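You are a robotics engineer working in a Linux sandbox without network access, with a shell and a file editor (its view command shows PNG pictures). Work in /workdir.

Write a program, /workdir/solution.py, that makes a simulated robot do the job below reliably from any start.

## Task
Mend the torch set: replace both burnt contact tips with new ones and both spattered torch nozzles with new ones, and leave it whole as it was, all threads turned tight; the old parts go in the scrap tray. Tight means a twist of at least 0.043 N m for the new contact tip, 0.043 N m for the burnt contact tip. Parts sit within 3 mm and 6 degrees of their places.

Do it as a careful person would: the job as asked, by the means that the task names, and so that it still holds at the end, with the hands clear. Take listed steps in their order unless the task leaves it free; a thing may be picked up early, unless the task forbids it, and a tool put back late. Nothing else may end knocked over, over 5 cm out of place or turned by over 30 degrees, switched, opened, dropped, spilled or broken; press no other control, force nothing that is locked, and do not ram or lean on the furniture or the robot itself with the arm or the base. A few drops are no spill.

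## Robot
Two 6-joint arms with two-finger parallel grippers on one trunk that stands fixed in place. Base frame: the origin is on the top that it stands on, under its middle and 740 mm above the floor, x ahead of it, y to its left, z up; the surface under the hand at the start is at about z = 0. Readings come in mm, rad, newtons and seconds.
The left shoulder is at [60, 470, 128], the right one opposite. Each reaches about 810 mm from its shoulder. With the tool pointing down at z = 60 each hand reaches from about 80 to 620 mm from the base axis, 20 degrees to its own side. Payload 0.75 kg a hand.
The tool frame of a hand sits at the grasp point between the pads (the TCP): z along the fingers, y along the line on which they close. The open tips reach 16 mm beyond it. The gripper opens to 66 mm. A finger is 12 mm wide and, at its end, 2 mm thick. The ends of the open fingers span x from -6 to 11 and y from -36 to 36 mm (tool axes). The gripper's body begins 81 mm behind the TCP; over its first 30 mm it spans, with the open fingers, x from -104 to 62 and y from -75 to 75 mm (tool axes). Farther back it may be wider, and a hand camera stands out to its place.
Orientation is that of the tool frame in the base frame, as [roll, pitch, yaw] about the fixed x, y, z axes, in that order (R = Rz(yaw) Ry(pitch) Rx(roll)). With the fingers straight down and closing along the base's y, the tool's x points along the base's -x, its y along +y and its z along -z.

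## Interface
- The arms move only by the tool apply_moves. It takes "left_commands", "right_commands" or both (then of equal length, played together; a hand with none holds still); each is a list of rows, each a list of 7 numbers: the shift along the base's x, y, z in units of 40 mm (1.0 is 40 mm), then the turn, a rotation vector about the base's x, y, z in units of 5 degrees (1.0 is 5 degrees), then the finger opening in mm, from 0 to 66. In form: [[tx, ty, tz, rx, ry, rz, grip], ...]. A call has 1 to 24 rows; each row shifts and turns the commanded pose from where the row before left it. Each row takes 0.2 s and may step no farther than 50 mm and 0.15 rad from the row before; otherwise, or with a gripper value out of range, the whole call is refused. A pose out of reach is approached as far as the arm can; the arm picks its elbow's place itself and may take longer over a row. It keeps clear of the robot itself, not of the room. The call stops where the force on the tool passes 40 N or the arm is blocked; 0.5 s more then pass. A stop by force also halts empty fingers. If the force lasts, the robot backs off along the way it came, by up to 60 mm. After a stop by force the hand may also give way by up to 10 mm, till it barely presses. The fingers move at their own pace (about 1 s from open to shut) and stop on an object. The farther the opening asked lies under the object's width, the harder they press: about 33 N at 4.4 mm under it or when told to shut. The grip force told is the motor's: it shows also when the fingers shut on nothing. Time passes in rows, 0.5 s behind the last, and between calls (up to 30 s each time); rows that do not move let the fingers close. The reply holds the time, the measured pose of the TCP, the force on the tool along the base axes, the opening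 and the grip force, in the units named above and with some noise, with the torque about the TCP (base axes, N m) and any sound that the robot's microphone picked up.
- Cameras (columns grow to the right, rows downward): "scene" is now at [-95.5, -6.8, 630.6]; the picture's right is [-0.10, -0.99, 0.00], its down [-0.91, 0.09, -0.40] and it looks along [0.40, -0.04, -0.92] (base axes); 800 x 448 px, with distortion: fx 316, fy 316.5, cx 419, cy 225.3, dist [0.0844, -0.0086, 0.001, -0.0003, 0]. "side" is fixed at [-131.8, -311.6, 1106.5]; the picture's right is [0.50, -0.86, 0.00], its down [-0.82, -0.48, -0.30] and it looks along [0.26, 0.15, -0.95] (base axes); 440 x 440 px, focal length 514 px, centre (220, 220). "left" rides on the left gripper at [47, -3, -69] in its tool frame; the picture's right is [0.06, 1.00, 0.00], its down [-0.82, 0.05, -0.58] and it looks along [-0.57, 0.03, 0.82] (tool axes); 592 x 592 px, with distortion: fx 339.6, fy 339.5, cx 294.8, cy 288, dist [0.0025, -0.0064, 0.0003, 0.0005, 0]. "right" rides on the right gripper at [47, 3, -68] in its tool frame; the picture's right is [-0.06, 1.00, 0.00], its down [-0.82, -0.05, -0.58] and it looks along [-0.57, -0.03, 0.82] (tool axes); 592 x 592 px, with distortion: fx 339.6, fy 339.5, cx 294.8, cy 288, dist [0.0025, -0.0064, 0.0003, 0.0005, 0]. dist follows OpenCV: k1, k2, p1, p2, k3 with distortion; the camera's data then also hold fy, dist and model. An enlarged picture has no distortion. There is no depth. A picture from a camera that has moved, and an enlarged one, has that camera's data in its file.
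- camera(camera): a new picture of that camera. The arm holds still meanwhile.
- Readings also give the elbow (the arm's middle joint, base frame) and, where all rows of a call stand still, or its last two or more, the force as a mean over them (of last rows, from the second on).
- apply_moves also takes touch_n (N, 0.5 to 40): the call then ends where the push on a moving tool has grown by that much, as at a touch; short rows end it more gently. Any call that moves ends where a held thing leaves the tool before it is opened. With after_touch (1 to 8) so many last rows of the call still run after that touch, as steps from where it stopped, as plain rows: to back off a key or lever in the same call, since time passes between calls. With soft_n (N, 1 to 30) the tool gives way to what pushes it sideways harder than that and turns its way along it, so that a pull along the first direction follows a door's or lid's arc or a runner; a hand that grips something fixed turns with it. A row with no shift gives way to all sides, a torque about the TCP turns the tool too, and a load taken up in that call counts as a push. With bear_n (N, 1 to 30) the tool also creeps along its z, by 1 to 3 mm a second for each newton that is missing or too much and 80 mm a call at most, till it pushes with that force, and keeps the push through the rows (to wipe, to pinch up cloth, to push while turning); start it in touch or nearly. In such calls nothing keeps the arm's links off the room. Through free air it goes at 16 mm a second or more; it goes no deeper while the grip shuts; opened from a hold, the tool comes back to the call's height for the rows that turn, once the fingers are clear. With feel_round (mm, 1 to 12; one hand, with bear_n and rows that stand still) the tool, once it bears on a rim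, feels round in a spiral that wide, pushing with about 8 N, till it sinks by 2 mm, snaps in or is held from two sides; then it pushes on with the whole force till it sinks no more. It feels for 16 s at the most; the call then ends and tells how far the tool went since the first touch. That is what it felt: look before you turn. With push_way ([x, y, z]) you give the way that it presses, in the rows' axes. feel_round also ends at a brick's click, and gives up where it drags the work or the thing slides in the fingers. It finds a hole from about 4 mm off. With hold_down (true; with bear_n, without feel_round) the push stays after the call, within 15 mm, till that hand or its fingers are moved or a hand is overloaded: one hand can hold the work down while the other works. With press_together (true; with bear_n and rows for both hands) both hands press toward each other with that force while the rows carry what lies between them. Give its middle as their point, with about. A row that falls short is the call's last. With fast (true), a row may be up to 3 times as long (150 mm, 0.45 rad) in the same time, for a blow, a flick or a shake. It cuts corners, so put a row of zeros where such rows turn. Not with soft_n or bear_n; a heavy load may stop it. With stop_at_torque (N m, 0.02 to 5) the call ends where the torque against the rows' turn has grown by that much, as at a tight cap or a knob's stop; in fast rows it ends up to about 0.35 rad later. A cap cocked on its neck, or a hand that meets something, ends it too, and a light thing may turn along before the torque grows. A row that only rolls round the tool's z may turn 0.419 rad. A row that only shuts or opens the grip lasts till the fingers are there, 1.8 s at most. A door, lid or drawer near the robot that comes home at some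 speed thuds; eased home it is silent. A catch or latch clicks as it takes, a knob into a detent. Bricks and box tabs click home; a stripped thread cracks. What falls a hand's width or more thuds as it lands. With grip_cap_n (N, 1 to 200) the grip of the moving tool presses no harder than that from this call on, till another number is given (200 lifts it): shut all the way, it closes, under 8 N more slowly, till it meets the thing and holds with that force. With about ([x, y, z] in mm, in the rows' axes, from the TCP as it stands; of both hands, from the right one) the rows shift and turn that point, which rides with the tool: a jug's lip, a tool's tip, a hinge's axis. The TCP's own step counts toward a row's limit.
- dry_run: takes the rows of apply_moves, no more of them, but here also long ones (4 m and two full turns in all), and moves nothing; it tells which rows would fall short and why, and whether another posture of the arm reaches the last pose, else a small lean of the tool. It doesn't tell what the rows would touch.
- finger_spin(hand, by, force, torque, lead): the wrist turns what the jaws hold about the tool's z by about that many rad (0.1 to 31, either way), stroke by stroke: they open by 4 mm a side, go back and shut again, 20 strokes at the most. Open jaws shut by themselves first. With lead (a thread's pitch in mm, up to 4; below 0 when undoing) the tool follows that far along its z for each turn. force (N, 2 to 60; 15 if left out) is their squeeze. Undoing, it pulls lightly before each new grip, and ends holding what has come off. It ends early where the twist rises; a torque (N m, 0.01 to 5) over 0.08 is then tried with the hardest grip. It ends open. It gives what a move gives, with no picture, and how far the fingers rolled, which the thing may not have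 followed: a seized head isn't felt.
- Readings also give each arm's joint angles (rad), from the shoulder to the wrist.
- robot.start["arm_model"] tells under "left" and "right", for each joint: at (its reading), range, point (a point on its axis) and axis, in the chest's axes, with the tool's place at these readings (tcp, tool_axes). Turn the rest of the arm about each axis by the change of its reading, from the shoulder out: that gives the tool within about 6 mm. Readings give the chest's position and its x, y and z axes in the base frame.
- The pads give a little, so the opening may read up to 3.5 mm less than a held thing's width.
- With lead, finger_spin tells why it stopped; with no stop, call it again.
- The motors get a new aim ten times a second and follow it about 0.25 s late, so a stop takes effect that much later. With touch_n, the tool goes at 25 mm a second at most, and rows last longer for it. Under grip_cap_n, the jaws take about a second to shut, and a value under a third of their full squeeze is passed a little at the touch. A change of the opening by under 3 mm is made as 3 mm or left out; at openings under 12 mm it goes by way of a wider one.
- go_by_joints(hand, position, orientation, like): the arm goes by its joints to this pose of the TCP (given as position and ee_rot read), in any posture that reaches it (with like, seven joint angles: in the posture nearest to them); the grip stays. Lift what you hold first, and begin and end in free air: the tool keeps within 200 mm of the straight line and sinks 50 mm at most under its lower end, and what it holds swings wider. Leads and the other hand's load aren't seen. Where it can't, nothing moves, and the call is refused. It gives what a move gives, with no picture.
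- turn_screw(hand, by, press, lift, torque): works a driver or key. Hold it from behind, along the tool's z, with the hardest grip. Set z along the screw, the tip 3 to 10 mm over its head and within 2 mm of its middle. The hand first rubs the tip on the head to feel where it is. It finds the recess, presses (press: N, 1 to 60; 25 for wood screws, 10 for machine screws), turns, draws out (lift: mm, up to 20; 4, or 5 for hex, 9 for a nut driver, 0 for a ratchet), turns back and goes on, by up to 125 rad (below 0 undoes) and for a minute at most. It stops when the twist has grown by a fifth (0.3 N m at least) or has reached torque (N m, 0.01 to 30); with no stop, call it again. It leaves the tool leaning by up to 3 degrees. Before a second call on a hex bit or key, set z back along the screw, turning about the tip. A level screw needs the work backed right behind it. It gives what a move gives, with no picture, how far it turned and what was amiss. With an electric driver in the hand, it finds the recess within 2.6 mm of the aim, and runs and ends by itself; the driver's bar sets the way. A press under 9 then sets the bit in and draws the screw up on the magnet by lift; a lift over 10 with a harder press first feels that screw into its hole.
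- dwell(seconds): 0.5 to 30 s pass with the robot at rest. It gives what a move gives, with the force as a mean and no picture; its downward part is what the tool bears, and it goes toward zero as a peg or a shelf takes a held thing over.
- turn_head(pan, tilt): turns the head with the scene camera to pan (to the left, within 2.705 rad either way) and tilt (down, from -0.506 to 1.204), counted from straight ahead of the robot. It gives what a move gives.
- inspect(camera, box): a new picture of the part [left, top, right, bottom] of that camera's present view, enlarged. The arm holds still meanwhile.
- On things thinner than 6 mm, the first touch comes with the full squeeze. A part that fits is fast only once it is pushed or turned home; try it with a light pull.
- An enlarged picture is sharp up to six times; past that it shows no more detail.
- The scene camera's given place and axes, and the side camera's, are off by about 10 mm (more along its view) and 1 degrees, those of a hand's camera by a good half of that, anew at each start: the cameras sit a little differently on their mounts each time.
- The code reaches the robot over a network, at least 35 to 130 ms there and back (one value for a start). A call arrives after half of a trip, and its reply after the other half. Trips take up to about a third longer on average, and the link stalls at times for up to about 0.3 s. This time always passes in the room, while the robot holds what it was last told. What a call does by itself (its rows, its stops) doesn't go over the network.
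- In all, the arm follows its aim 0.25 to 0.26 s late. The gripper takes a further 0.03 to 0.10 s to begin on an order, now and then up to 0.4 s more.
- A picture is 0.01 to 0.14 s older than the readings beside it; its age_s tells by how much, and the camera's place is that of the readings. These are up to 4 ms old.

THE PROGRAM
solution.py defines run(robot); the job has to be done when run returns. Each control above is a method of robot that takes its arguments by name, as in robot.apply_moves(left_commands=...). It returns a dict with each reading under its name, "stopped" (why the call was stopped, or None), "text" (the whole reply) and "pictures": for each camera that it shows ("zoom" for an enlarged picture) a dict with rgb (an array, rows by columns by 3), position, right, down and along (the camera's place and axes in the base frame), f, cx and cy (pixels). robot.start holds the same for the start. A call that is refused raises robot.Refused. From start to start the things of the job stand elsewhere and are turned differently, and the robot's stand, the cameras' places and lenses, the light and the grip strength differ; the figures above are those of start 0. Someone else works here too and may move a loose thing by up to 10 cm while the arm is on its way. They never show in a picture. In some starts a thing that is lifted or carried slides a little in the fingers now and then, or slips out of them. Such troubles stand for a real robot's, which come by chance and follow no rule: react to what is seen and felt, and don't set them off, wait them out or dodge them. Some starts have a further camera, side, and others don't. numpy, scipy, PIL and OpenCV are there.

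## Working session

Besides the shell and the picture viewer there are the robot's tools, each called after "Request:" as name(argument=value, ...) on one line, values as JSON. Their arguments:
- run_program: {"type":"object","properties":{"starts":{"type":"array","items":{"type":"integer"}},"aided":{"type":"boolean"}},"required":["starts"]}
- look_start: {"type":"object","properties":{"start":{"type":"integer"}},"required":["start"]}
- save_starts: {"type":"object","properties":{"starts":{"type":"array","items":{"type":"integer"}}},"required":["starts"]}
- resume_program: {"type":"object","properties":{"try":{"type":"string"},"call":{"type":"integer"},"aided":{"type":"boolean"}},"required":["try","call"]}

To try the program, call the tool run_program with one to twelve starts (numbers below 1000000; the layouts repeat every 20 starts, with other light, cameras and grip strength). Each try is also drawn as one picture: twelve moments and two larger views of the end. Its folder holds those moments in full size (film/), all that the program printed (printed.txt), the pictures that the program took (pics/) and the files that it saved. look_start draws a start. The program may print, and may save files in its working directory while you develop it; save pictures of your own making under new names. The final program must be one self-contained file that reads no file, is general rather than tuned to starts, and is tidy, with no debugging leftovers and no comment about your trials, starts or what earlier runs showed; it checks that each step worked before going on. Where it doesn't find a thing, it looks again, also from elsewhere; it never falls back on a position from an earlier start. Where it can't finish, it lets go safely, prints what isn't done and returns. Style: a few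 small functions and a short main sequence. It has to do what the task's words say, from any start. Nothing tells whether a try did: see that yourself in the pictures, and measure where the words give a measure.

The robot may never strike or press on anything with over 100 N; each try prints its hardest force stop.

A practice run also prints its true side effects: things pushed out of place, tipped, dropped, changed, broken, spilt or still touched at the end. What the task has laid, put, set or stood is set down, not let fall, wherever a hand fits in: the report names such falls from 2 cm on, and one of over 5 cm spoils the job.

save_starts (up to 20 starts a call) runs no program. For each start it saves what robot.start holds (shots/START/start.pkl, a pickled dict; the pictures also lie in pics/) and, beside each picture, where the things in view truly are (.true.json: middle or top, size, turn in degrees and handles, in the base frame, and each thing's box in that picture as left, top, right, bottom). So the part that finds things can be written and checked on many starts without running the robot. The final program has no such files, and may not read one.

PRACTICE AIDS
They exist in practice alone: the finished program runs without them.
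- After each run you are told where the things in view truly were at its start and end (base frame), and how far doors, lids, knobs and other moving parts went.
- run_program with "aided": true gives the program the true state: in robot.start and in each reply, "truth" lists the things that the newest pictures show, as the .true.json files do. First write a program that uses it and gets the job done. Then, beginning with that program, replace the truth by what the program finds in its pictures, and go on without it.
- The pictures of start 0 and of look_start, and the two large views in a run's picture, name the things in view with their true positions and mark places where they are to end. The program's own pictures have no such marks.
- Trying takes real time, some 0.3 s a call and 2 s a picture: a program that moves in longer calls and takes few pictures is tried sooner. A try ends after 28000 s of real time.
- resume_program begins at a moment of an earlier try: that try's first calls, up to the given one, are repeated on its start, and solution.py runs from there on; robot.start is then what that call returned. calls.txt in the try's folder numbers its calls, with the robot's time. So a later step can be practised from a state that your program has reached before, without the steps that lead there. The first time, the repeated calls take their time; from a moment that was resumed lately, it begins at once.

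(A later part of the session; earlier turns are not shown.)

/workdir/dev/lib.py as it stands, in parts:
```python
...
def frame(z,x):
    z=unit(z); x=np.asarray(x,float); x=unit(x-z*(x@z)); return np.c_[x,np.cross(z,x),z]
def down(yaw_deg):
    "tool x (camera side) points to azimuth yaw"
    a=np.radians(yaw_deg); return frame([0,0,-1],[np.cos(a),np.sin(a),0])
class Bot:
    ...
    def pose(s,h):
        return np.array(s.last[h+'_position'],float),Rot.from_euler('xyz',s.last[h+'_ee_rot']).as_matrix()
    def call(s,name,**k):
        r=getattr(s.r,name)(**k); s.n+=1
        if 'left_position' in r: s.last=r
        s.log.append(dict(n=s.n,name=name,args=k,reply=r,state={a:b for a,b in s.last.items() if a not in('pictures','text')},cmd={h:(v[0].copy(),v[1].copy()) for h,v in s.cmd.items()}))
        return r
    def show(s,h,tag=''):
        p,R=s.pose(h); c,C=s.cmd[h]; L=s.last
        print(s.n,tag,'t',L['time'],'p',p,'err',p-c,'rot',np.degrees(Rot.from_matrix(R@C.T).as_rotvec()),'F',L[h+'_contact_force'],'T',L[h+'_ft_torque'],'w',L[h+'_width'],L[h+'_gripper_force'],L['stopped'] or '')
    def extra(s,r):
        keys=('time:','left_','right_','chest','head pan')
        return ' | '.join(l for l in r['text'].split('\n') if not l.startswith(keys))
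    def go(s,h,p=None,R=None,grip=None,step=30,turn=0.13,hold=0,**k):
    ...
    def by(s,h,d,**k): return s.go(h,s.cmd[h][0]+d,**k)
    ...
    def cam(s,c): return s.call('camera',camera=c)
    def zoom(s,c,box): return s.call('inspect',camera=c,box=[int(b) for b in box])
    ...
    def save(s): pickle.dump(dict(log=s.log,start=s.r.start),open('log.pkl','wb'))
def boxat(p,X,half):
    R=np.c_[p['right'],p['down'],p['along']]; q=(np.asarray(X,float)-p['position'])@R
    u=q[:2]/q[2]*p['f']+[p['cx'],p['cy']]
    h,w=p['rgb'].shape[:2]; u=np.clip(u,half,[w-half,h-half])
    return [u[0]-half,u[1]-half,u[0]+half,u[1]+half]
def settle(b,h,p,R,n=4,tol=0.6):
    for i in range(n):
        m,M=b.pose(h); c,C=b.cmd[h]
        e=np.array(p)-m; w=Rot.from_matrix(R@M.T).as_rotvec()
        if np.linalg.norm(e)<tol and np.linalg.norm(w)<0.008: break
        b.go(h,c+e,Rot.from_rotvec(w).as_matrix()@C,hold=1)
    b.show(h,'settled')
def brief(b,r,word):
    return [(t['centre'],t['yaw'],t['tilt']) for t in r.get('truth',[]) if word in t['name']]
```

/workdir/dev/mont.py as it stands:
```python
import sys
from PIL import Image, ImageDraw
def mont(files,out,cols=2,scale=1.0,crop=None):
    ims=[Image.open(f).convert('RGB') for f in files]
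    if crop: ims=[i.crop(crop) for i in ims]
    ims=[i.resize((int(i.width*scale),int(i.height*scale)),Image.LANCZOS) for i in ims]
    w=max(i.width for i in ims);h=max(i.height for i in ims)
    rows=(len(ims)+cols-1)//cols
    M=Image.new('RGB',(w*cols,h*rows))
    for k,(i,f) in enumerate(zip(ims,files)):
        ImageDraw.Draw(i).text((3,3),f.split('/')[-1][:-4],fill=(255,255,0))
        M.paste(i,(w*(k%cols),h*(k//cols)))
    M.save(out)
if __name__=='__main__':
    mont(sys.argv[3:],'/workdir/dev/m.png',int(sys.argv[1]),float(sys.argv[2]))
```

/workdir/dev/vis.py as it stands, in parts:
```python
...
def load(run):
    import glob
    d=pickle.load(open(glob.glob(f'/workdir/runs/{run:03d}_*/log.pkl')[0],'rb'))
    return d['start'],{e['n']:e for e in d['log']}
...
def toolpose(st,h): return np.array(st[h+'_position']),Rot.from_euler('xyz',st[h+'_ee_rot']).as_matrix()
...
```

View /workdir/dev/m.png

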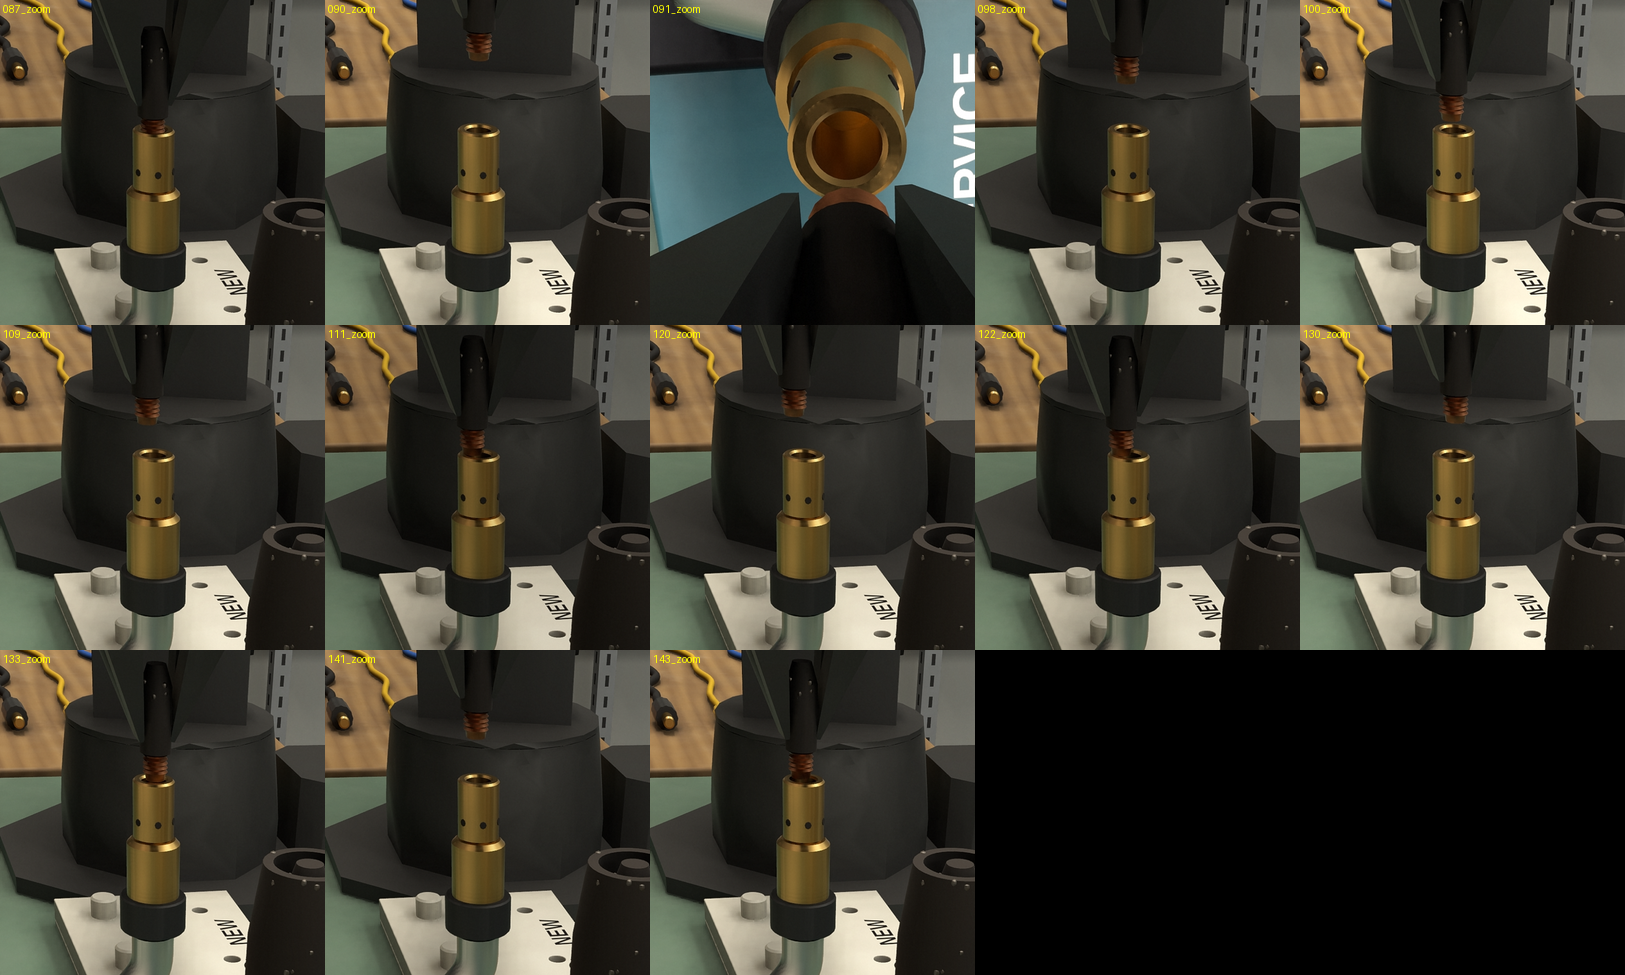

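```bash
cd /workdir/dev; cat > kin.py <<'E'
import numpy as np
from scipy.spatial.transform import Rotation as Rot
SIDE={'left':-1,'right':1}
UP,FORE,HAND,KINK=305.85,300.0,199.7,0.1959
TOOL0=np.array([[0,0,1],[0,1,0],[-1,0,0.]])
def rx(a): return Rot.from_rotvec(np.multiply.outer(a,[1,0,0])).as_matrix()
def ry(a): return Rot.from_rotvec(np.multiply.outer(a,[0,1,0])).as_matrix()
def rz(a): return Rot.from_rotvec(np.multiply.outer(a,[0,0,1])).as_matrix()
def shoulder(h): return np.array([60,-470*SIDE[h],128.])
def fk(h,q,full=False):
    s=SIDE[h]; q=np.asarray(q,float)
    A=rz(s*q[...,0]); B=A@ry(q[...,1]+KINK); C=A@ry(q[...,1]+q[...,2]-np.pi/2)
    e=shoulder(h)+UP*B[...,2]; w=e+FORE*C[...,0]
    D=C@rx(s*q[...,3]); E=D@ry(q[...,4]); R=E@rx(s*q[...,5])@TOOL0
    p=w+HAND*R[...,2]
    if full: return p,R,e,w,A,C,D
    return p,R
def ik(h,p,R,flip=1):
    s=SIDE[h]; w=p-HAND*R[...,2]-shoulder(h)
    yaw=np.arctan2(w[...,1],w[...,0]); r=np.hypot(w[...,0],w[...,1]); d=np.linalg.norm(w,axis=-1)
    with np.errstate(invalid='ignore'):
        a=np.arccos((UP**2+d*d-FORE**2)/(2*UP*d)); b=np.arccos((FORE**2+d*d-UP**2)/(2*FORE*d))
    el=np.arctan2(w[...,2],r); q2=np.pi/2-el-a-KINK; pitch=b-el
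    M=np.swapaxes(rz(yaw)@ry(np.nan_to_num(pitch)),-1,-2)@R@TOOL0.T
    q5=flip*np.arccos(np.clip(M[...,0,0],-1,1))
    q4=np.arctan2(flip*M[...,1,0],-flip*M[...,2,0]); q6=np.arctan2(flip*M[...,0,1],flip*M[...,0,2])
    return np.stack([s*yaw,q2,pitch-q2+np.pi/2,s*q4,q5,s*q6],-1)
def joints(st,h): return np.delete(np.array(st[h+'_joint angles'],float),2)
E
cat > t3.py <<'E'
from vis import *; from kin import *
s,L=load(3)
np.set_printoptions(precision=1)
for n,e in L.items():
    if e['name']!='apply_moves' or n>55: continue
    h='right'; q=joints(e['state'],h); p,R=fk(h,q); t,T=toolpose(e['state'],h)
    qm=ik(h,t,T); qc=ik(h,*e['cmd'][h])
    print(n,'fkerr',p-t,'q',(qm-qm0)*1000 if n>1 else '','cmd-meas',(qc-qm)*1000); qm0=qm
e=L[62];h='left';q=joints(e['state'],h); p,R=fk(h,q); t,T=toolpose(e['state'],h);print(p-t,q,ik(h,t,T),ik(h,t,T,-1))
E
python3 t3.py
```

```text
1 fkerr [ 0.2 -0.  -0.2] q  cmd-meas [ -3.8   9.  -13.5   8.3  -7.4  -2.4]
3 fkerr [-0.1  0.3  0.2] q [ 6.2  3.9 -6.9 -3.6  1.   4.9] cmd-meas [-10.    5.1  -6.6  11.9  -8.5  -7.2]
4 fkerr [-0.1  0.2 -0.2] q [-0.1  0.7 -0.8 -0.   0.1 -0.1] cmd-meas [-12.6   5.2  -6.7  11.9  -8.5  -9.9]
5 fkerr [-0.3 -0.   0. ] q [-0.4  0.7 -0.2 -0.  -0.6 -0.4] cmd-meas [-15.    5.3  -7.5  11.9  -7.8 -12.2]
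6 fkerr [-0.5 -0.2  0.2] q [-3.3  1.3 -1.9 -0.   0.5 -3.3] cmd-meas [-14.5   4.8  -6.7  11.9  -8.1 -11.7]
7 fkerr [ 0.  -0.1  0.4] q [-0.6  1.1 -0.3 -0.  -0.8 -0.6] cmd-meas [-16.6   4.6  -7.4  11.9  -7.1 -13.9]
8 fkerr [-0.4  0.1 -0.3] q [-2.5  2.3 -4.7 -1.5 -0.1 -2.7] cmd-meas [-16.9   3.1  -3.7  13.4  -6.9 -14. ]
9 fkerr [-0.3  0.3 -0. ] q [-2.7 -0.2  0.3 -0.  -0.1 -2.7] cmd-meas [-16.9   4.2  -5.   13.4  -6.7 -14. ]
10 fkerr [-0.4 -0.4 -0. ] q [-3.7  2.2 -2.5 -0.   0.3 -3.7] cmd-meas [-16.    3.   -3.5  13.4  -6.8 -13.1]
11 fkerr [-0.1 -0.1  0.1] q [-1.3 -0.6  0.3  1.5 -1.4 -1.2] cmd-meas [-11.9   2.7  -2.8  11.9  -5.6  -9.1]
12 fkerr [ 0.3 -0.3  0. ] q [ 0.1  0.4 -0.8 -0.   0.4  0.1] cmd-meas [-9.2  1.4 -1.  11.9 -6.1 -6.4]
13 fkerr [-0.1 -0.2  0. ] q [ 1.8  0.1 -0.2  0.   0.   1.8] cmd-meas [-8.2  0.4  0.2 11.9 -6.3 -5.5]
14 fkerr [-0.1 -0.2  0. ] q [ 2.1  0.1 -0.1  0.   0.   2.1] cmd-meas [-7.6 -0.6  1.3 11.9 -6.5 -4.8]
15 fkerr [-0.1 -0.2  0. ] q [ 5.  -0.1  0.1  0.   0.   5. ] cmd-meas [-9.8 -1.3  2.1 11.9 -6.6 -7. ]
16 fkerr [-0.1 -0.1  0.1] q [ 3.8 -0.1  0.5  0.  -0.3  3.9] cmd-meas [-10.9  -2.    2.6  11.9  -6.5  -8.1]
17 fkerr [ 0.3 -0.3  0.1] q [ 2.1  0.1 -0.1  0.   0.   2.1] cmd-meas [-10.2  -3.    3.7  11.9  -6.7  -7.4]
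18 fkerr [ 0.3 -0.3  0.1] q [0. 0. 0. 0. 0. 0.] cmd-meas [-9.4  0.3 -0.1 11.9 -6.1 -6.7]
19 fkerr [ 0.1 -0.   0.1] q [ 3.4 -0.6  0.7  0.  -0.1  3.4] cmd-meas [-12.1   4.2  -4.6  11.8  -5.5  -9.4]
20 fkerr [-0.2  0.  -0.2] q [-1.3  3.6 -5.6  0.5 -0.  -1.3] cmd-meas [-10.1   3.8  -2.8  11.4  -5.   -7.4]
21 fkerr [-0.2 -0.3  0. ] q [ 0.5  2.2 -1.9 -0.5  1.6  0.4] cmd-meas [-9.9  4.9 -4.7 11.8 -6.  -7.1]
22 fkerr [-0.   0.   0.1] q [ 0.4  3.2 -1.7  0.  -1.5  0.4] cmd-meas [-9.6  5.  -6.9 11.8 -4.  -6.8]
23 fkerr [ 0.1 -0.  -0.2] q [ 0.1  4.8 -8.7  0.5  1.9  0.1] cmd-meas [-8.9  3.4 -2.1 11.4 -5.3 -6.2]
24 fkerr [ 0.1 -0.2 -0.2] q [ 0.2  0.9 -0.   0.  -0.8  0.2] cmd-meas [-8.4  5.8 -5.9 11.4 -3.9 -5.7]
25 fkerr [ 0.2 -0.1 -0. ] q [ 0.1  0.4 -0.8 -0.   0.4  0.1] cmd-meas [-9.2  2.2 -1.3 11.4 -4.9 -6.4]
26 fkerr [ 0.2 -0.2 -0. ] q [ 0.1  0.3 -0.4  0.   0.1  0.1] cmd-meas [-10.   -1.4   2.9  11.4  -5.5  -7.2]
27 fkerr [ 0.2 -0.1  0.1] q [-0.1 -0.4  0.8  0.  -0.4 -0.1] cmd-meas [-10.6  -4.3   6.   11.4  -5.7  -7.8]
28 fkerr [ 0. -0. -0.] q [ 0.1  0.4  2.3 -1.   1.2  0.1] cmd-meas [-11.4  -8.    7.6  12.3  -7.5  -8.6]
29 fkerr [0.  0.3 0.5] q [-0.3 -0.4  5.2  0.  -0.7 -0.2] cmd-meas [-11.9 -10.8   6.2  12.3  -7.4  -9.1]
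30 fkerr [-0.2 -0.3 -0.2] q [-0.2  0.2  1.4 -0.2 -0.7 -0.2] cmd-meas [-12.4 -14.3   8.6  12.6  -7.3  -9.6]
31 fkerr [-0.2 -0.3 -0.2] q [ 0.1 -0.5  9.3  0.3 -1.6  0.2] cmd-meas [-13.2 -17.1   3.1  12.3  -6.2 -10.5]
32 fkerr [-0.3 -0.2 -0.1] q [-0.3 -0.3  0.7 -0.  -0.4 -0.3] cmd-meas [-12.9 -16.5  -1.3  12.3  -2.4 -10.2]
33 fkerr [-0.4 -0.1 -0.3] q [-0.2  0.5 -1.2 -0.5  2.7 -0.3] cmd-meas [-12.6 -16.6  -3.9  12.8  -1.7  -9.9]
34 fkerr [ 0.3  0.2 -0.1] q [-0.1 -1.6  0.6 -0.5  3.  -0.1] cmd-meas [-12.6 -14.6  -8.3  13.3  -1.2  -9.8]
35 fkerr [ 0.2  0.  -0.2] q [-0.1  1.  -4.6 -0.   3.5 -0.2] cmd-meas [-12.4 -15.3  -7.5  13.3  -1.3  -9.6]
36 fkerr [-0.   0.1  0.1] q [-0.9 -0.9 -5.   0.5  3.9 -0.9] cmd-meas [-11.5 -14.   -6.3  12.8  -1.8  -8.7]
37 fkerr [ 0.1  0.  -0.1] q [ 0.6  0.2 -3.9  0.   3.7  0.5] cmd-meas [-12.1 -13.8  -6.2  12.8  -2.1  -9.2]
38 fkerr [0.2 0.3 0.1] q [-0.2 -0.8 -0.4  0.5 -0.7 -0.2] cmd-meas [-11.9 -12.6  -9.7  12.3   2.   -9. ]
39 fkerr [ 0.1  0.4 -0. ] q [-0.3 -0.2 -0.1 -0.   0.3 -0.3] cmd-meas [-11.6 -12.8  -5.7  12.3  -1.7  -8.7]
40 fkerr [ 0.  -0.1 -0.1] q [ 0.1  0.4 -0.8  0.   0.4  0.1] cmd-meas [-11.6 -13.5  -1.2  12.3  -5.5  -8.7]
41 fkerr [ 0.1  0.3 -0.2] q [ 1.1 -0.3  0.  -1.9 -0.2  0.9] cmd-meas [-12.7 -13.6   2.6  14.3  -8.8  -9.6]
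42 fkerr [-0.4  0.4 -0.2] q [ 0.1 -0.7  0.8  0.7 -3.   0.2] cmd-meas [-12.9 -13.3   5.6  13.5  -9.2  -9.9]
43 fkerr [-0.3  0.4 -0.1] q [ 0.3 -0.1  0.5  0.  -0.4  0.3] cmd-meas [-13.1 -13.5   8.9  13.5 -12.2 -10.2]
44 fkerr [-0.1 -0.  -0.6] q [ 0.7  0.2  3.2  0.  -3.3  0.7] cmd-meas [-13.8 -14.    9.5  13.5 -12.3 -10.9]
45 fkerr [0.  0.3 0.5] q [ 0.3 -0.1  3.5 -0.2 -2.4  0.4] cmd-meas [-14.2 -14.3   9.8  13.7 -13.3 -11.3]
46 fkerr [-0.5 -0.   0.4] q [ -1.3  -0.9 106.7   0.3 -98.5  -1.9] cmd-meas [-12.9 -18.2   8.9  13.5 -15.8  -9.4]
48 fkerr [-0.  -0.3 -0.7] q [  -6.2   -1.6   11.4   11.2  -16.  -788.4] cmd-meas [ -6.6 -16.6  -2.5   2.3   0.3  -6.4]
50 fkerr [-0.2  0.2 -0.1] q [  -5.5   -0.3    0.1   10.3    1.  -788.4] cmd-meas [ -1.2 -16.3  -2.6  -8.   -0.7  -3.4]
52 fkerr [-0.1 -0.2  0.6] q [  -5.4   -0.8    1.8    7.     5.  -789.6] cmd-meas [  4.2 -15.4  -4.4 -15.   -5.7   0.8]
54 fkerr [-0.3 -0.   0.3] q [  -3.    -0.1   -5.7    2.4   12.4 -789.2] cmd-meas [  7.2 -15.3   1.4 -17.4 -18.1   4.6]
[0.  0.2 0. ] [ 0.2 -0.7  2.3  1.3  1.4 -1.5] [ 0.2 -0.7  2.3  1.3  1.4 -1.5] [ 0.2 -0.7  2.3 -1.9 -1.4  1.6]
```

```bash
cd /workdir; tail -1 runs/007_start0/calls.txt; cat > solution.py <<'E'
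import sys; sys.path.insert(0,'/workdir/dev')
from lib import *
def run(robot):
  b=Bot(robot)
  try:
    t0=time.time()
    N=np.array([147,-135,0.]); b.grip['right']=0
    P=b.cam('left')['pictures']['left']
    bx=np.array(boxat(P,N+[0,0,155],40))+[-32,0,-32,0]
    def see(): 
        r=b.zoom('left',bx); print('   ',brief(b,r,'burnt')[1:]); return r
    R=down(272)
    for off in ([2.5,0],[0,-3.5]):
        settle(b,'right',N+[*off,180],R,n=6,tol=0.4); see()
        r=b.by('right',[0,0,-30],step=2,touch_n=12); b.show('right',f'down {off}'); see()
        b.by('right',[0,0,20],step=5)
    settle(b,'right',N+[4,1,176],R,n=6,tol=0.4); see()
    r=b.go('right',hold=3,bear_n=8,feel_round=4); b.show('right','feel'); print(b.extra(r)); see()
    print('real',time.time()-t0)
    b.go('right',grip=20); see()
    settle(b,'right',N+[0,0,166],R,n=6,tol=0.4); 
    print('real',time.time()-t0)
    for i in range(3):
        r=b.call('finger_spin',hand='right',by=12.6,lead=1.25,force=15,torque=0.07); b.show('right','spin'); print(b.extra(r),r['right_joint angles']); see()
        print('real',time.time()-t0)
  finally: b.save()
E
```

```text
123 264.6 s apply_moves
```

Request:
resume_program(try="runs/007_start0", call=123, aided=true)

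```text
start 0: the program ran to its end; ended at 388 s after 44 calls; force stops 0; side effects: none; picture: runs/008_start0/film.png
truly, at the start (base frame, mm): new contact tip middle [266.0, -418.0, 5.0], turned -3.0 degrees; new torch nozzle middle [65.0, -224.0, 13.0], turned 151.0 degrees; new contact tip middle [232.0, -341.0, 5.0], turned 101.0 degrees; new torch nozzle middle [220.0, -262.0, 13.0], turned -6.0 degrees; burnt contact tip middle [147.0, 15.0, 149.0], turned -90.0 degrees; burnt contact tip middle [147.0, -135.0, 149.0], turned -90.0 degrees; spattered torch nozzle middle [147.0, 15.0, 135.0], turned -90.0 degrees; spattered torch nozzle middle [147.0, -135.0, 135.0], turned -90.0 degrees; scrap tray top [24.0, 219.0, 4.0], turned -84.0 degrees; tripod work light middle [99.0, 856.0, -40.0], turned 90.0 degrees
truly, at the end (base frame, mm): new contact tip middle [266.0, -418.0, 5.0], turned -3.0 degrees; new torch nozzle middle [65.0, -224.0, 13.0], turned 151.0 degrees; new contact tip middle [232.0, -341.0, 5.0], turned 101.0 degrees; new torch nozzle middle [220.0, -262.0, 13.0], turned -6.0 degrees; burnt contact tip middle [147.0, 15.0, 149.0], turned -90.0 degrees; burnt contact tip middle [147.0, -135.0, 151.0], turned 110.0 degrees; spattered torch nozzle middle [147.0, 15.0, 135.0], turned -90.0 degrees; spattered torch nozzle middle [259.0, -201.0, 30.0], turned -90.0 degrees; scrap tray top [24.0, 219.0, 4.0], turned -84.0 degrees; scrap tray middle [24.0, 219.0, 15.0], turned -84.0 degrees; torch neck leaflet middle [437.0, 42.0, 133.0], turned -79.0 degrees
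 
    [([147.0, -139.0, 168.0], -83.0, 1)]
19 down [0, -3.5] t 283.8 p [ 147.  -140.   169.8] err [0. 0. 0.] rot [0. 0. 0.] F [-1.0, -3.3, -1.1] T [0.1, -0.04, -0.03] w 8.6 33.4 stopped in row 12 (right hand): the force on the tool changed by as much as was asked; the commanded pose now lies on the row's line, as far along as the tool got
    [([147.0, -140.0, 158.0], -83.0, 1)]
27 settled t 291.3 p [ 152.2 -134.   174.5] err [ 2.1  2.6 -2.3] rot [-0.29  0.15  0.08] F [0.6, 1.6, 0.5] T [0.11, -0.02, 0.05] w 8.6 33.3 
    [([152.0, -134.0, 162.0], -84.0, 1)]
29 feel t 306.9 p [ 146.8 -134.5  165.1] err [0. 0. 0.] rot [0. 0. 0.] F [0.9, 1.1, 1.7] T [0.1, 0.04, 0.01] w 8.6 32.6 stopped in row 4 (right hand): it sank and bears again, or is held from two sides; the commanded pose is now the measured one
right joints allow a turn about the tool's z of: [3.316, -2.793] | the right tool went since the first touch: [-4.4, 1.2, -4.3] | stopped in row 4 (right hand): it sank and bears again, or is held from two sides; the commanded pose is now the measured one
    [([147.0, -135.0, 153.0], -83.0, 0)]
real 46.65932822227478
    [([147.0, -135.0, 153.0], -83.0, 0)]
38 settled t 314.1 p [ 147.  -135.6  166.2] err [-0.3 -0.9 -4.9] rot [-0.53  0.35 -0.04] F [0.2, 0.7, -0.6] T [-0.08, 0.01, 0.0] w 19.5 0.1 
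real 52.18036985397339
39 spin t 347.3 p [ 146.  -135.9  158. ] err [ -1.3  -1.2 -13.1] rot [ 0.48 -0.16 10.84] F [0.4, 4.1, -2.2] T [-0.09, 0.07, -0.04] w 11.1 14.6 the grip shut on nothing
fingers rolled: 6.109 | strokes: 3 | stopped: the grip shut on nothing [1.319, -0.033, 0.0, 1.847, 0.0, 1.307, -0.476]
    [([147.0, -135.0, 152.0], -72.0, 0)]
real 78.39826846122742
41 spin t 376.8 p [ 146.2 -136.1  154.3] err [ -1.1  -1.4 -16.8] rot [  0.02  -1.91 101.36] F [0.2, 0.2, 0.5] T [0.01, -0.02, -0.02] w 16.4 0.0 the twist at the wrist rose to the torque asked for
fingers rolled: 3.142 | strokes: 4 | stopped: the twist at the wrist rose to the torque asked for [1.319, -0.035, 0.0, 1.862, 0.0, 1.288, -2.058]
    [([147.0, -135.0, 151.0], 110.0, 0)]
real 101.42648887634277
43 spin t 387.8 p [ 145.9 -136.2  154.3] err [ -1.4  -1.5 -16.8] rot [  0.12  -1.75 100.67] F [-0.2, 0.2, 0.0] T [0.03, -0.04, 0.01] w 22.5 0.1 the twist at the wrist rose to the torque asked for
fingers rolled: 0.0 | strokes: 2 | stopped: the twist at the wrist rose to the torque asked for [1.318, -0.035, 0.0, 1.862, 0.002, 1.288, -2.047]
    [([147.0, -135.0, 151.0], 110.0, 0)]
real 109.86437010765076
```

```bash
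cd /workdir; d=$(ls -d runs/* | tail -1); echo $d; python3 dev/mont.py 5 0.55 $(ls $d/pics/*zoom.png | tail -10)
```

```text
runs/008_start0
```

View /workdir/dev/m.png

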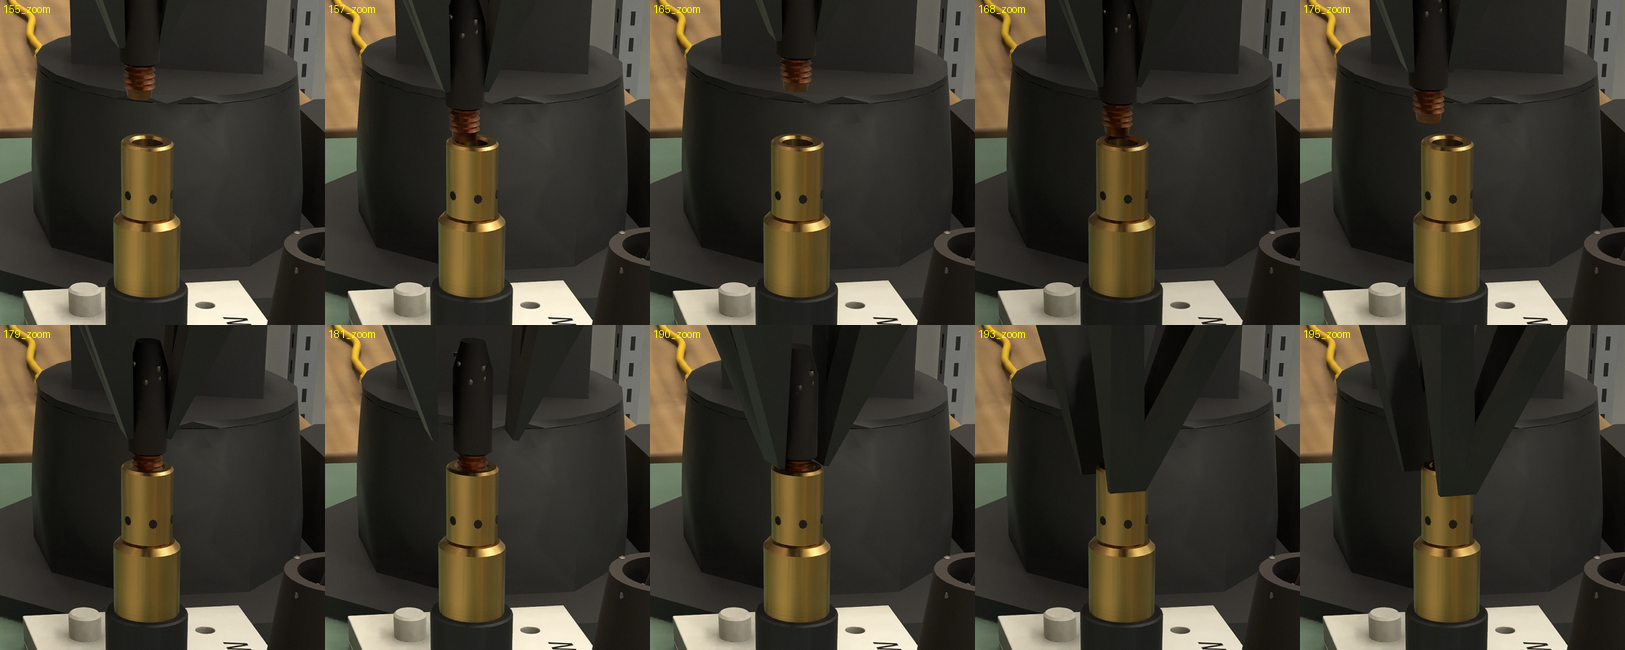

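```bash
cd /workdir; cat > solution.py <<'E'
import sys; sys.path.insert(0,'/workdir/dev')
from lib import *
def run(robot):
  b=Bot(robot)
  try:
    t0=time.time(); h='right'
    N=np.array([147,-135,0.]); b.grip['right']=20
    P=b.cam('left')['pictures']['left']
    bx=np.array(boxat(P,N+[0,0,155],40))+[-32,0,-32,0]
    def see(): 
        r=b.zoom('left',bx); print('   ',brief(b,r,'burnt')[1:]); return r
    def roll(a,dz=0,hold=0,n=None,**k):
        c,C=b.cmd[h]; n=n or int(np.ceil(abs(a)/0.41)); z=C[:,2]; z=b.pose(h)[1][:,2]
        rows=[[0,0,dz/n/40,*(z*np.degrees(a)/n/5),b.grip[h]]]*n+[[0]*6+[b.grip[h]]]*hold
        r=b.call('apply_moves',right_commands=[[float(x) for x in w] for w in rows],**k)
        b.cmd[h]=(c+[0,0,dz],Rot.from_rotvec(z*a).as_matrix()@C); return r
    def sh(t):
        L=b.last; print(b.n,t,L['time'],L['right_position'],'q',L['right_joint angles'][4:],'F',L['right_contact_force'],'Tz',L['right_ft_torque'][2],L['right_width'],L['right_gripper_force'],L['stopped'] or '',[l for l in L['text'].split('\n') if 'heard' in l])
    def to(q): return roll(q-b.last['right_joint angles'][6])
    for i in range(7):
        b.grip[h]=20; to(-2); sh('back')
        b.go(h,grip=0,grip_cap_n=12); sh('shut')
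        roll(4,hold=0,stop_at_torque=0.08); sh('turn')
        st=b.last['stopped']
        if st or i==0: see()
        if st: b.go(h,hold=4); sh('hold'); break
        b.go(h,grip=20)
    print('real',time.time()-t0)
    b.go(h,grip=20); see()
    for cap in (8,12,20,200):
        to(-1); sh('back'); b.go(h,grip=0,grip_cap_n=cap); b.go(h,hold=4); sh(f'shut {cap}')
        roll(0.5,n=5,hold=4); sh('turn');  roll(0.5,n=5,hold=4); sh('turn'); b.go(h,grip=20); see()
  finally: b.save()
E
```

```text
(no output)
```

Request:
resume_program(try="runs/008_start0", call=161, aided=true)

```text
start 0: the program ran to its end; ended at 407 s after 57 calls; force stops 0; side effects: old tip1 is still touched; picture: runs/009_start0/film.png
truly, at the start (base frame, mm): new contact tip middle [266.0, -418.0, 5.0], turned -3.0 degrees; new torch nozzle middle [65.0, -224.0, 13.0], turned 151.0 degrees; new contact tip middle [232.0, -341.0, 5.0], turned 101.0 degrees; new torch nozzle middle [220.0, -262.0, 13.0], turned -6.0 degrees; burnt contact tip middle [147.0, 15.0, 149.0], turned -90.0 degrees; burnt contact tip middle [147.0, -135.0, 149.0], turned -90.0 degrees; spattered torch nozzle middle [147.0, 15.0, 135.0], turned -90.0 degrees; spattered torch nozzle middle [147.0, -135.0, 135.0], turned -90.0 degrees; scrap tray top [24.0, 219.0, 4.0], turned -84.0 degrees; tripod work light middle [99.0, 856.0, -40.0], turned 90.0 degrees
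truly, at the end (base frame, mm): new contact tip middle [266.0, -418.0, 5.0], turned -3.0 degrees; new torch nozzle middle [65.0, -224.0, 13.0], turned 151.0 degrees; new contact tip middle [232.0, -341.0, 5.0], turned 101.0 degrees; new torch nozzle middle [220.0, -262.0, 13.0], turned -6.0 degrees; burnt contact tip middle [147.0, 15.0, 149.0], turned -90.0 degrees; burnt contact tip middle [147.0, -135.0, 149.0], turned -84.0 degrees; spattered torch nozzle middle [147.0, 15.0, 135.0], turned -90.0 degrees; spattered torch nozzle middle [259.0, -201.0, 30.0], turned -90.0 degrees; scrap tray top [24.0, 219.0, 4.0], turned -84.0 degrees; scrap tray middle [24.0, 219.0, 15.0], turned -84.0 degrees; torch neck leaflet middle [437.0, 42.0, 133.0], turned -79.0 degrees
[145.1, -131.3, 172.5] q [0.037, 1.525, 1.991] F [-0.2, 9.0, 0.3] Tz 0.11 8.4 16.6  []
23 back 356.0 [146.6, -134.7, 172.0] q [0.042, 1.536, -1.984] F [-0.5, 0.1, -0.5] Tz 0.0 20.2 0.0  []
24 shut 357.6 [146.6, -134.2, 172.0] q [0.044, 1.536, -1.995] F [-0.4, 2.5, 0.1] Tz -0.02 9.0 17.3  []
25 turn 361.9 [140.3, -131.3, 173.2] q [0.066, 1.55, 1.97] F [0.3, 1.2, -0.6] Tz -0.01 0.0 15.3 stopped in row 10 (right hand): the held thing left the tool; the commanded pose is now the measured one []
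    [([147.0, -135.0, 149.0], -78.0, 0)]
27 hold 363.5 [140.4, -131.3, 173.2] q [0.066, 1.55, 1.97] F [-0.4, -0.7, -0.2] Tz -0.02 0.0 15.1  []
real 42.76633429527283
    [([147.0, -135.0, 149.0], -78.0, 0)]
30 back 367.0 [145.5, -137.1, 174.7] q [0.058, 1.59, -0.986] F [2.4, -4.5, 0.1] Tz -0.02 20.2 0.8  []
32 shut 8 370.6 [147.2, -132.0, 173.8] q [0.054, 1.58, -1.0] F [5.0, -0.9, -0.4] Tz 0.02 8.8 17.6  []
33 turn 373.0 [147.6, -130.5, 173.5] q [0.051, 1.571, -0.504] F [7.3, 4.8, 2.6] Tz 0.06 8.6 17.4  []
34 turn 375.4 [149.0, -130.9, 173.4] q [0.044, 1.571, 0.002] F [9.1, 4.2, 2.7] Tz 0.06 8.8 18.0  []
    [([147.0, -135.0, 149.0], -78.0, 0)]
37 back 377.7 [141.6, -132.1, 173.2] q [0.066, 1.583, -0.988] F [1.6, 0.1, -1.0] Tz 0.0 20.2 0.7  []
39 shut 12 381.3 [145.3, -129.9, 173.0] q [0.058, 1.569, -1.004] F [5.3, 5.3, 0.5] Tz 0.04 9.0 16.6  []
40 turn 383.7 [147.5, -130.1, 173.0] q [0.052, 1.569, -0.506] F [6.9, 3.2, 0.2] Tz 0.05 8.8 16.1  []
41 turn 386.1 [149.2, -130.7, 172.7] q [0.047, 1.567, -0.007] F [6.9, 4.2, 1.2] Tz 0.03 9.0 16.6  []
    [([147.0, -135.0, 149.0], -78.0, 0)]
44 back 388.4 [141.6, -132.0, 172.4] q [0.072, 1.578, -0.995] F [-0.1, 0.1, -0.3] Tz 0.01 19.9 0.2  []
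46 shut 20 391.6 [145.7, -130.2, 172.2] q [0.065, 1.567, -1.009] F [3.8, 6.5, -0.2] Tz 0.08 9.0 19.8  []
47 turn 394.0 [147.7, -130.5, 172.4] q [0.058, 1.566, -0.508] F [6.5, 5.6, 0.7] Tz 0.06 8.8 19.6  []
48 turn 396.4 [149.2, -130.8, 172.1] q [0.051, 1.564, -0.003] F [8.7, 4.8, 2.2] Tz 0.07 8.8 19.4  []
    [([147.0, -135.0, 149.0], -79.0, 0)]
51 back 398.7 [142.4, -132.9, 171.5] q [0.072, 1.578, -0.991] F [1.2, -0.5, -0.5] Tz 0.03 20.2 0.8  []
53 shut 200 401.2 [146.3, -130.7, 172.5] q [0.066, 1.571, -1.005] F [5.4, 4.3, 0.7] Tz 0.01 8.6 32.7  []
54 turn 403.6 [147.9, -130.6, 172.7] q [0.059, 1.567, -0.513] F [7.5, 4.4, -0.5] Tz 0.17 8.4 33.1  []
55 turn 406.0 [149.1, -131.1, 172.6] q [0.054, 1.567, -0.012] F [7.5, 3.4, 0.6] Tz 0.12 8.4 32.7  []
    [([147.0, -135.0, 149.0], -84.0, 0)]
```

```bash
cd /workdir; d=$(ls -d runs/* | tail -1); echo $d; head -22 $d/printed.txt; python3 dev/mont.py 4 0.55 $(ls $d/pics/*zoom.png | tail -8)
```

```text
runs/009_start0
2 back 315.9 [146.8, -136.8, 171.6] q [0.031, 1.386, -2.018] F [-0.5, -2.5, -2.0] Tz 0.01 19.5 0.1  []
3 shut 317.3 [147.0, -135.8, 172.3] q [0.033, 1.388, -2.025] F [-0.4, -1.0, 0.4] Tz -0.01 9.0 11.2  []
4 turn 319.9 [147.7, -135.7, 171.9] q [0.037, 1.408, 1.955] F [-0.4, -4.1, -0.7] Tz 0.04 9.0 10.9  []
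    [([147.0, -135.0, 152.0], 50.0, 0)]
7 back 323.6 [147.5, -136.2, 172.1] q [0.024, 1.431, -1.977] F [0.1, -1.1, 0.8] Tz -0.01 20.2 0.0  []
8 shut 325.2 [147.3, -135.3, 172.1] q [0.026, 1.428, -1.991] F [-0.8, -2.5, 0.7] Tz 0.01 8.8 21.1  []
9 turn 327.8 [147.4, -134.8, 171.8] q [0.035, 1.449, 1.988] F [0.7, 2.1, 0.8] Tz 0.01 8.8 21.4  []
11 back 331.4 [147.1, -135.9, 172.2] q [0.026, 1.475, -1.979] F [-1.8, -2.7, -1.0] Tz 0.02 19.7 0.0  []
12 shut 333.0 [146.7, -134.9, 172.2] q [0.026, 1.471, -1.99] F [-1.4, -0.9, 0.8] Tz -0.03 8.8 20.9  []
13 turn 335.6 [148.3, -134.8, 172.1] q [0.031, 1.487, 1.99] F [0.0, -2.5, 0.5] Tz 0.03 9.0 20.0  []
15 back 339.2 [147.9, -136.1, 172.5] q [0.026, 1.506, -1.979] F [0.1, -1.2, -0.2] Tz 0.0 19.9 0.1  []
16 shut 340.8 [147.7, -134.4, 172.2] q [0.023, 1.497, -1.988] F [-0.3, 1.7, 0.3] Tz 0.02 9.0 17.5  []
17 turn 343.4 [147.0, -133.6, 172.3] q [0.03, 1.51, 1.993] F [0.2, 4.5, 0.7] Tz 0.0 9.0 18.2  []
19 back 346.9 [147.5, -136.0, 171.9] q [0.024, 1.527, -1.981] F [-0.7, -0.5, -0.7] Tz 0.0 20.2 0.0  []
20 shut 348.5 [147.3, -134.1, 172.0] q [0.024, 1.518, -1.991] F [0.5, 1.7, -0.6] Tz -0.02 9.0 18.8  []
21 turn 351.5 [145.1, -131.3, 172.5] q [0.037, 1.525, 1.991] F [-0.2, 9.0, 0.3] Tz 0.11 8.4 16.6  []
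23 back 356.0 [146.6, -134.7, 172.0] q [0.042, 1.536, -1.984] F [-0.5, 0.1, -0.5] Tz 0.0 20.2 0.0  []
24 shut 357.6 [146.6, -134.2, 172.0] q [0.044, 1.536, -1.995] F [-0.4, 2.5, 0.1] Tz -0.02 9.0 17.3  []
25 turn 361.9 [140.3, -131.3, 173.2] q [0.066, 1.55, 1.97] F [0.3, 1.2, -0.6] Tz -0.01 0.0 15.3 stopped in row 10 (right hand): the held thing left the tool; the commanded pose is now the measured one []
    [([147.0, -135.0, 149.0], -78.0, 0)]
27 hold 363.5 [140.4, -131.3, 173.2] q [0.066, 1.55, 1.97] F [-0.4, -0.7, -0.2] Tz -0.02 0.0 15.1  []
real 42.76633429527283
```

View /workdir/dev/m.png

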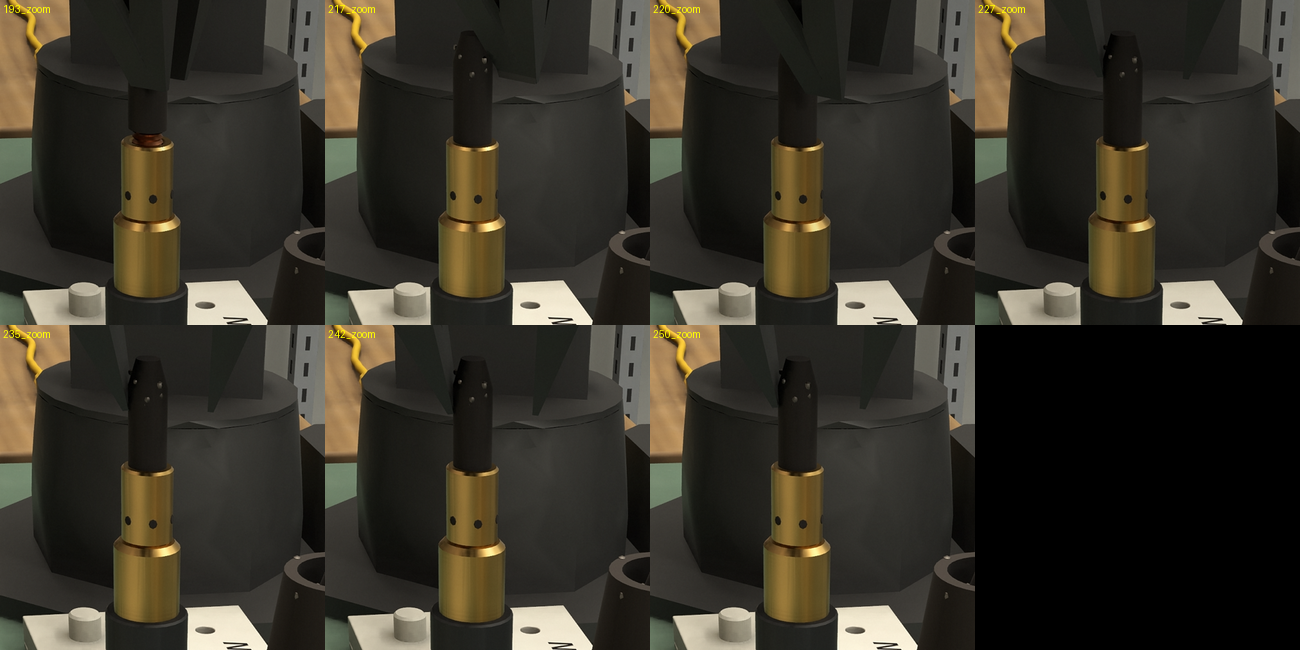

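```bash
cd /workdir; cat >> dev/lib.py <<'E'
from kin import *
LIM=np.array([[-3.05,3.05],[-1.81,1.22],[0.04,3.10],[-3.05,3.05],[-1.83,2.19],[-3.05,3.05]])
def aim(az,pitch,roll=0):
    "tool z at azimuth az, pitch below level; roll 0: camera on top"
    a,p=np.radians([az,pitch]); z=np.array([np.cos(a)*np.cos(p),np.sin(a)*np.cos(p),-np.sin(p)])
    x=np.array([np.cos(a)*np.sin(p),np.sin(a)*np.sin(p),np.cos(p)])
    return frame(z,x)@Rot.from_rotvec([0,0,np.radians(roll)]).as_matrix()
def jgo(b,h,p,R,flip=None):
    q0=joints(b.last,h); qs=[ik(h,np.array(p,float),R,f) for f in ((1,-1) if flip is None else (flip,))]
    qs=[q for q in qs if np.all((q>LIM[:,0])&(q<LIM[:,1]))]
    if not qs: print('no ik',p); return False
    q=min(qs,key=lambda q:abs(q-q0).sum())
    try: r=b.joints(h,p,R,like=[float(x) for x in np.insert(q,2,0)])
    except b.r.Refused as e: print('refused',e); return False
    print(b.n,r['time'],'q',q,'dq',(joints(r,h)-q)*1000,b.extra(r).split('|')[1:] ,r['stopped'])
    return True
E
cat > solution.py <<'E'
import sys; sys.path.insert(0,'/workdir/dev')
from lib import *
def run(robot):
  b=Bot(robot)
  try:
    h='right'; N=np.array([147,-135,0.]); b.grip[h]=0
    b.go('left',[240,330,300]); jgo(b,'left',[250,400,330],down(180))
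    b.by(h,[0,0,40]); b.go(h,[300,-300,200]); b.by(h,[0,0,-195],touch_n=6); b.go(h,grip=66); b.by(h,[0,0,200])
    b.zoom('scene',[365,185,505,270])
    def view(X,half=60):
        P=b.cam(h)['pictures'][h]; b.zoom(h,boxat(P,X,half))
    jgo(b,h,[232,-341,100],down(200)); b.go(h,[232,-341,30]); view([232,-341,5],75)
    b.go(h,[220,-262,130]); b.go(h,[220,-262,55],down(180)); view([220,-262,13],130)
    b.by(h,[0,0,200])
    for az,pitch,roll,dist in ((110,60,0,50),(110,30,0,40),(110,0,0,30),(130,0,0,30),(50,0,0,30),(50,0,180,30),(110,0,180,30)):
        R=aim(az,pitch,roll); p=N+[0,0,165 if roll==0 else 175]-R[:,2]*dist
        if jgo(b,h,p+[0,0,120],R):
            b.go(h,p); b.show(h); view(N+[0,0,125],90); b.go(h,p+[0,0,120])
    b.cam('scene')
  finally: b.save()
E
```

```text
(no output)
```

Request:
resume_program(try="runs/007_start0", call=123, aided=true)

```text
start 0: the program ran to its end; ended at 330 s after 53 calls; force stops 0; side effects: none; picture: runs/010_start0/film.png
truly, at the start (base frame, mm): new contact tip middle [266.0, -418.0, 5.0], turned -3.0 degrees; new torch nozzle middle [65.0, -224.0, 13.0], turned 151.0 degrees; new contact tip middle [232.0, -341.0, 5.0], turned 101.0 degrees; new torch nozzle middle [220.0, -262.0, 13.0], turned -6.0 degrees; burnt contact tip middle [147.0, 15.0, 149.0], turned -90.0 degrees; burnt contact tip middle [147.0, -135.0, 149.0], turned -90.0 degrees; spattered torch nozzle middle [147.0, 15.0, 135.0], turned -90.0 degrees; spattered torch nozzle middle [147.0, -135.0, 135.0], turned -90.0 degrees; scrap tray top [24.0, 219.0, 4.0], turned -84.0 degrees; tripod work light middle [99.0, 856.0, -40.0], turned 90.0 degrees
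truly, at the end (base frame, mm): new contact tip middle [266.0, -418.0, 5.0], turned -3.0 degrees; new torch nozzle middle [65.0, -224.0, 13.0], turned 151.0 degrees; new contact tip middle [232.0, -341.0, 5.0], turned 101.0 degrees; new torch nozzle middle [220.0, -262.0, 13.0], turned -6.0 degrees; burnt contact tip middle [147.0, 15.0, 149.0], turned -90.0 degrees; burnt contact tip middle [300.0, -301.0, 16.0], turned -83.0 degrees; spattered torch nozzle middle [147.0, 15.0, 135.0], turned -90.0 degrees; spattered torch nozzle middle [259.0, -201.0, 30.0], turned -90.0 degrees; scrap tray top [24.0, 219.0, 4.0], turned -84.0 degrees; torch neck leaflet middle [437.0, 42.0, 133.0], turned -79.0 degrees; scrap tray middle [24.0, 219.0, 15.0], turned -84.0 degrees
2 268.7 q [ 0.35 -0.45  1.66 -0.    1.93  0.35] dq [-5.99 18.32 17.03  3.   -1.95  1.01] [] None
9 285.9 q [ 0.64 -0.38  2.39  0.    1.13  0.29] dq [-4.5  23.52 -3.84  3.    6.73 -6.44] [] None
18 294.1 q [ 1.03 -0.32  1.66  0.4   1.46  2.28] dq [-2.44 21.7  14.37 -4.19  5.29 -9.66] [] None
19  t 295.5 p [ 156.2 -157.9  205.9] err [ 0.65  0.59 -2.4 ] rot [-0.88  0.14  0.25] F [1.0, 1.2, 0.7] T [-0.04, 0.02, 0.05] w 65.5 0.0 
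23 298.6 q [ 0.72 -0.49  2.11  1.03  1.22  1.72] dq [  5.17  25.53  -6.38 -15.21   9.26   5.45] [] None
24  t 300.0 p [ 156.3 -169.7  186.5] err [-2.55 -2.15  1.5 ] rot [-0.46 -0.28  0.4 ] F [0.4, -0.8, 2.4] T [0.0, 0.04, 0.12] w 65.5 0.1 
solution.py:17: UserWarning: Gimbal lock detected. Setting third angle to zero since it is not possible to uniquely determine all angles.
  if jgo(b,h,p+[0,0,120],R):
28 303.1 q [ 0.62 -0.39  2.46  1.7   1.33  1.06] dq [  3.18  -3.41  -1.07 -11.32  -6.95   5.06] [] None
29  t 304.5 p [ 156.9 -163.2  164.3] err [-0.36 -0.01 -0.7 ] rot [-0.51 -0.35  0.15] F [-0.2, 0.7, 2.1] T [-0.04, -0.05, -0.03] w 65.5 0.0 
33 307.3 q [ 0.6  -0.12  2.21  1.52  1.66  1.05] dq [ 3.34 -3.82 16.03 -0.1  -8.89 -1.54] [] None
34  t 308.7 p [ 167.  -156.6  166.8] err [0.72 1.38 1.8 ] rot [ 0.01 -0.    0.1 ] F [1.1, 0.6, 1.2] T [0.07, 0.07, 0.04] w 65.5 0.0 
38 314.2 q [ 1.94 -0.53  2.55  1.33 -1.12  2.08] dq [-3.11 17.52 -1.35 10.3   6.78 -4.51] [] None
39  t 315.6 p [ 127.9 -156.7  165.6] err [0.18 1.28 0.6 ] rot [-0.19  0.59 -0.12] F [0.0, 0.3, 1.4] T [-0.05, 0.05, 0.04] w 65.5 0.1 
43 320.3 q [ 1.94 -0.54  2.53  1.35 -1.11 -1.11] dq [ 0.89 15.8  10.35  7.24  0.73  4.78] [] None
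44  t 321.7 p [ 127.4 -157.1  176.3] err [-0.32  0.88  1.3 ] rot [-0.2   0.59 -0.08] F [-0.5, 0.3, 2.1] T [-0.05, 0.06, 0.02] w 65.5 0.0 
48 326.8 q [ 0.62 -0.41  2.44  1.69  1.32 -2.04] dq [-3.82 -2.12  2.68 -4.96 -8.57  3.71] [] None
49  t 328.2 p [ 157.6 -162.1  174.4] err [ 0.34  1.09 -0.6 ] rot [-0.32 -0.39 -0.22] F [0.3, 0.9, 0.6] T [-0.1, -0.02, -0.03] w 65.5 0.0
```

```bash
cd /workdir; d=$(ls -d runs/* | tail -1); echo $d; python3 dev/mont.py 5 0.55 $(ls $d/pics/*.png | tail -20)
```

```text
runs/010_start0
```

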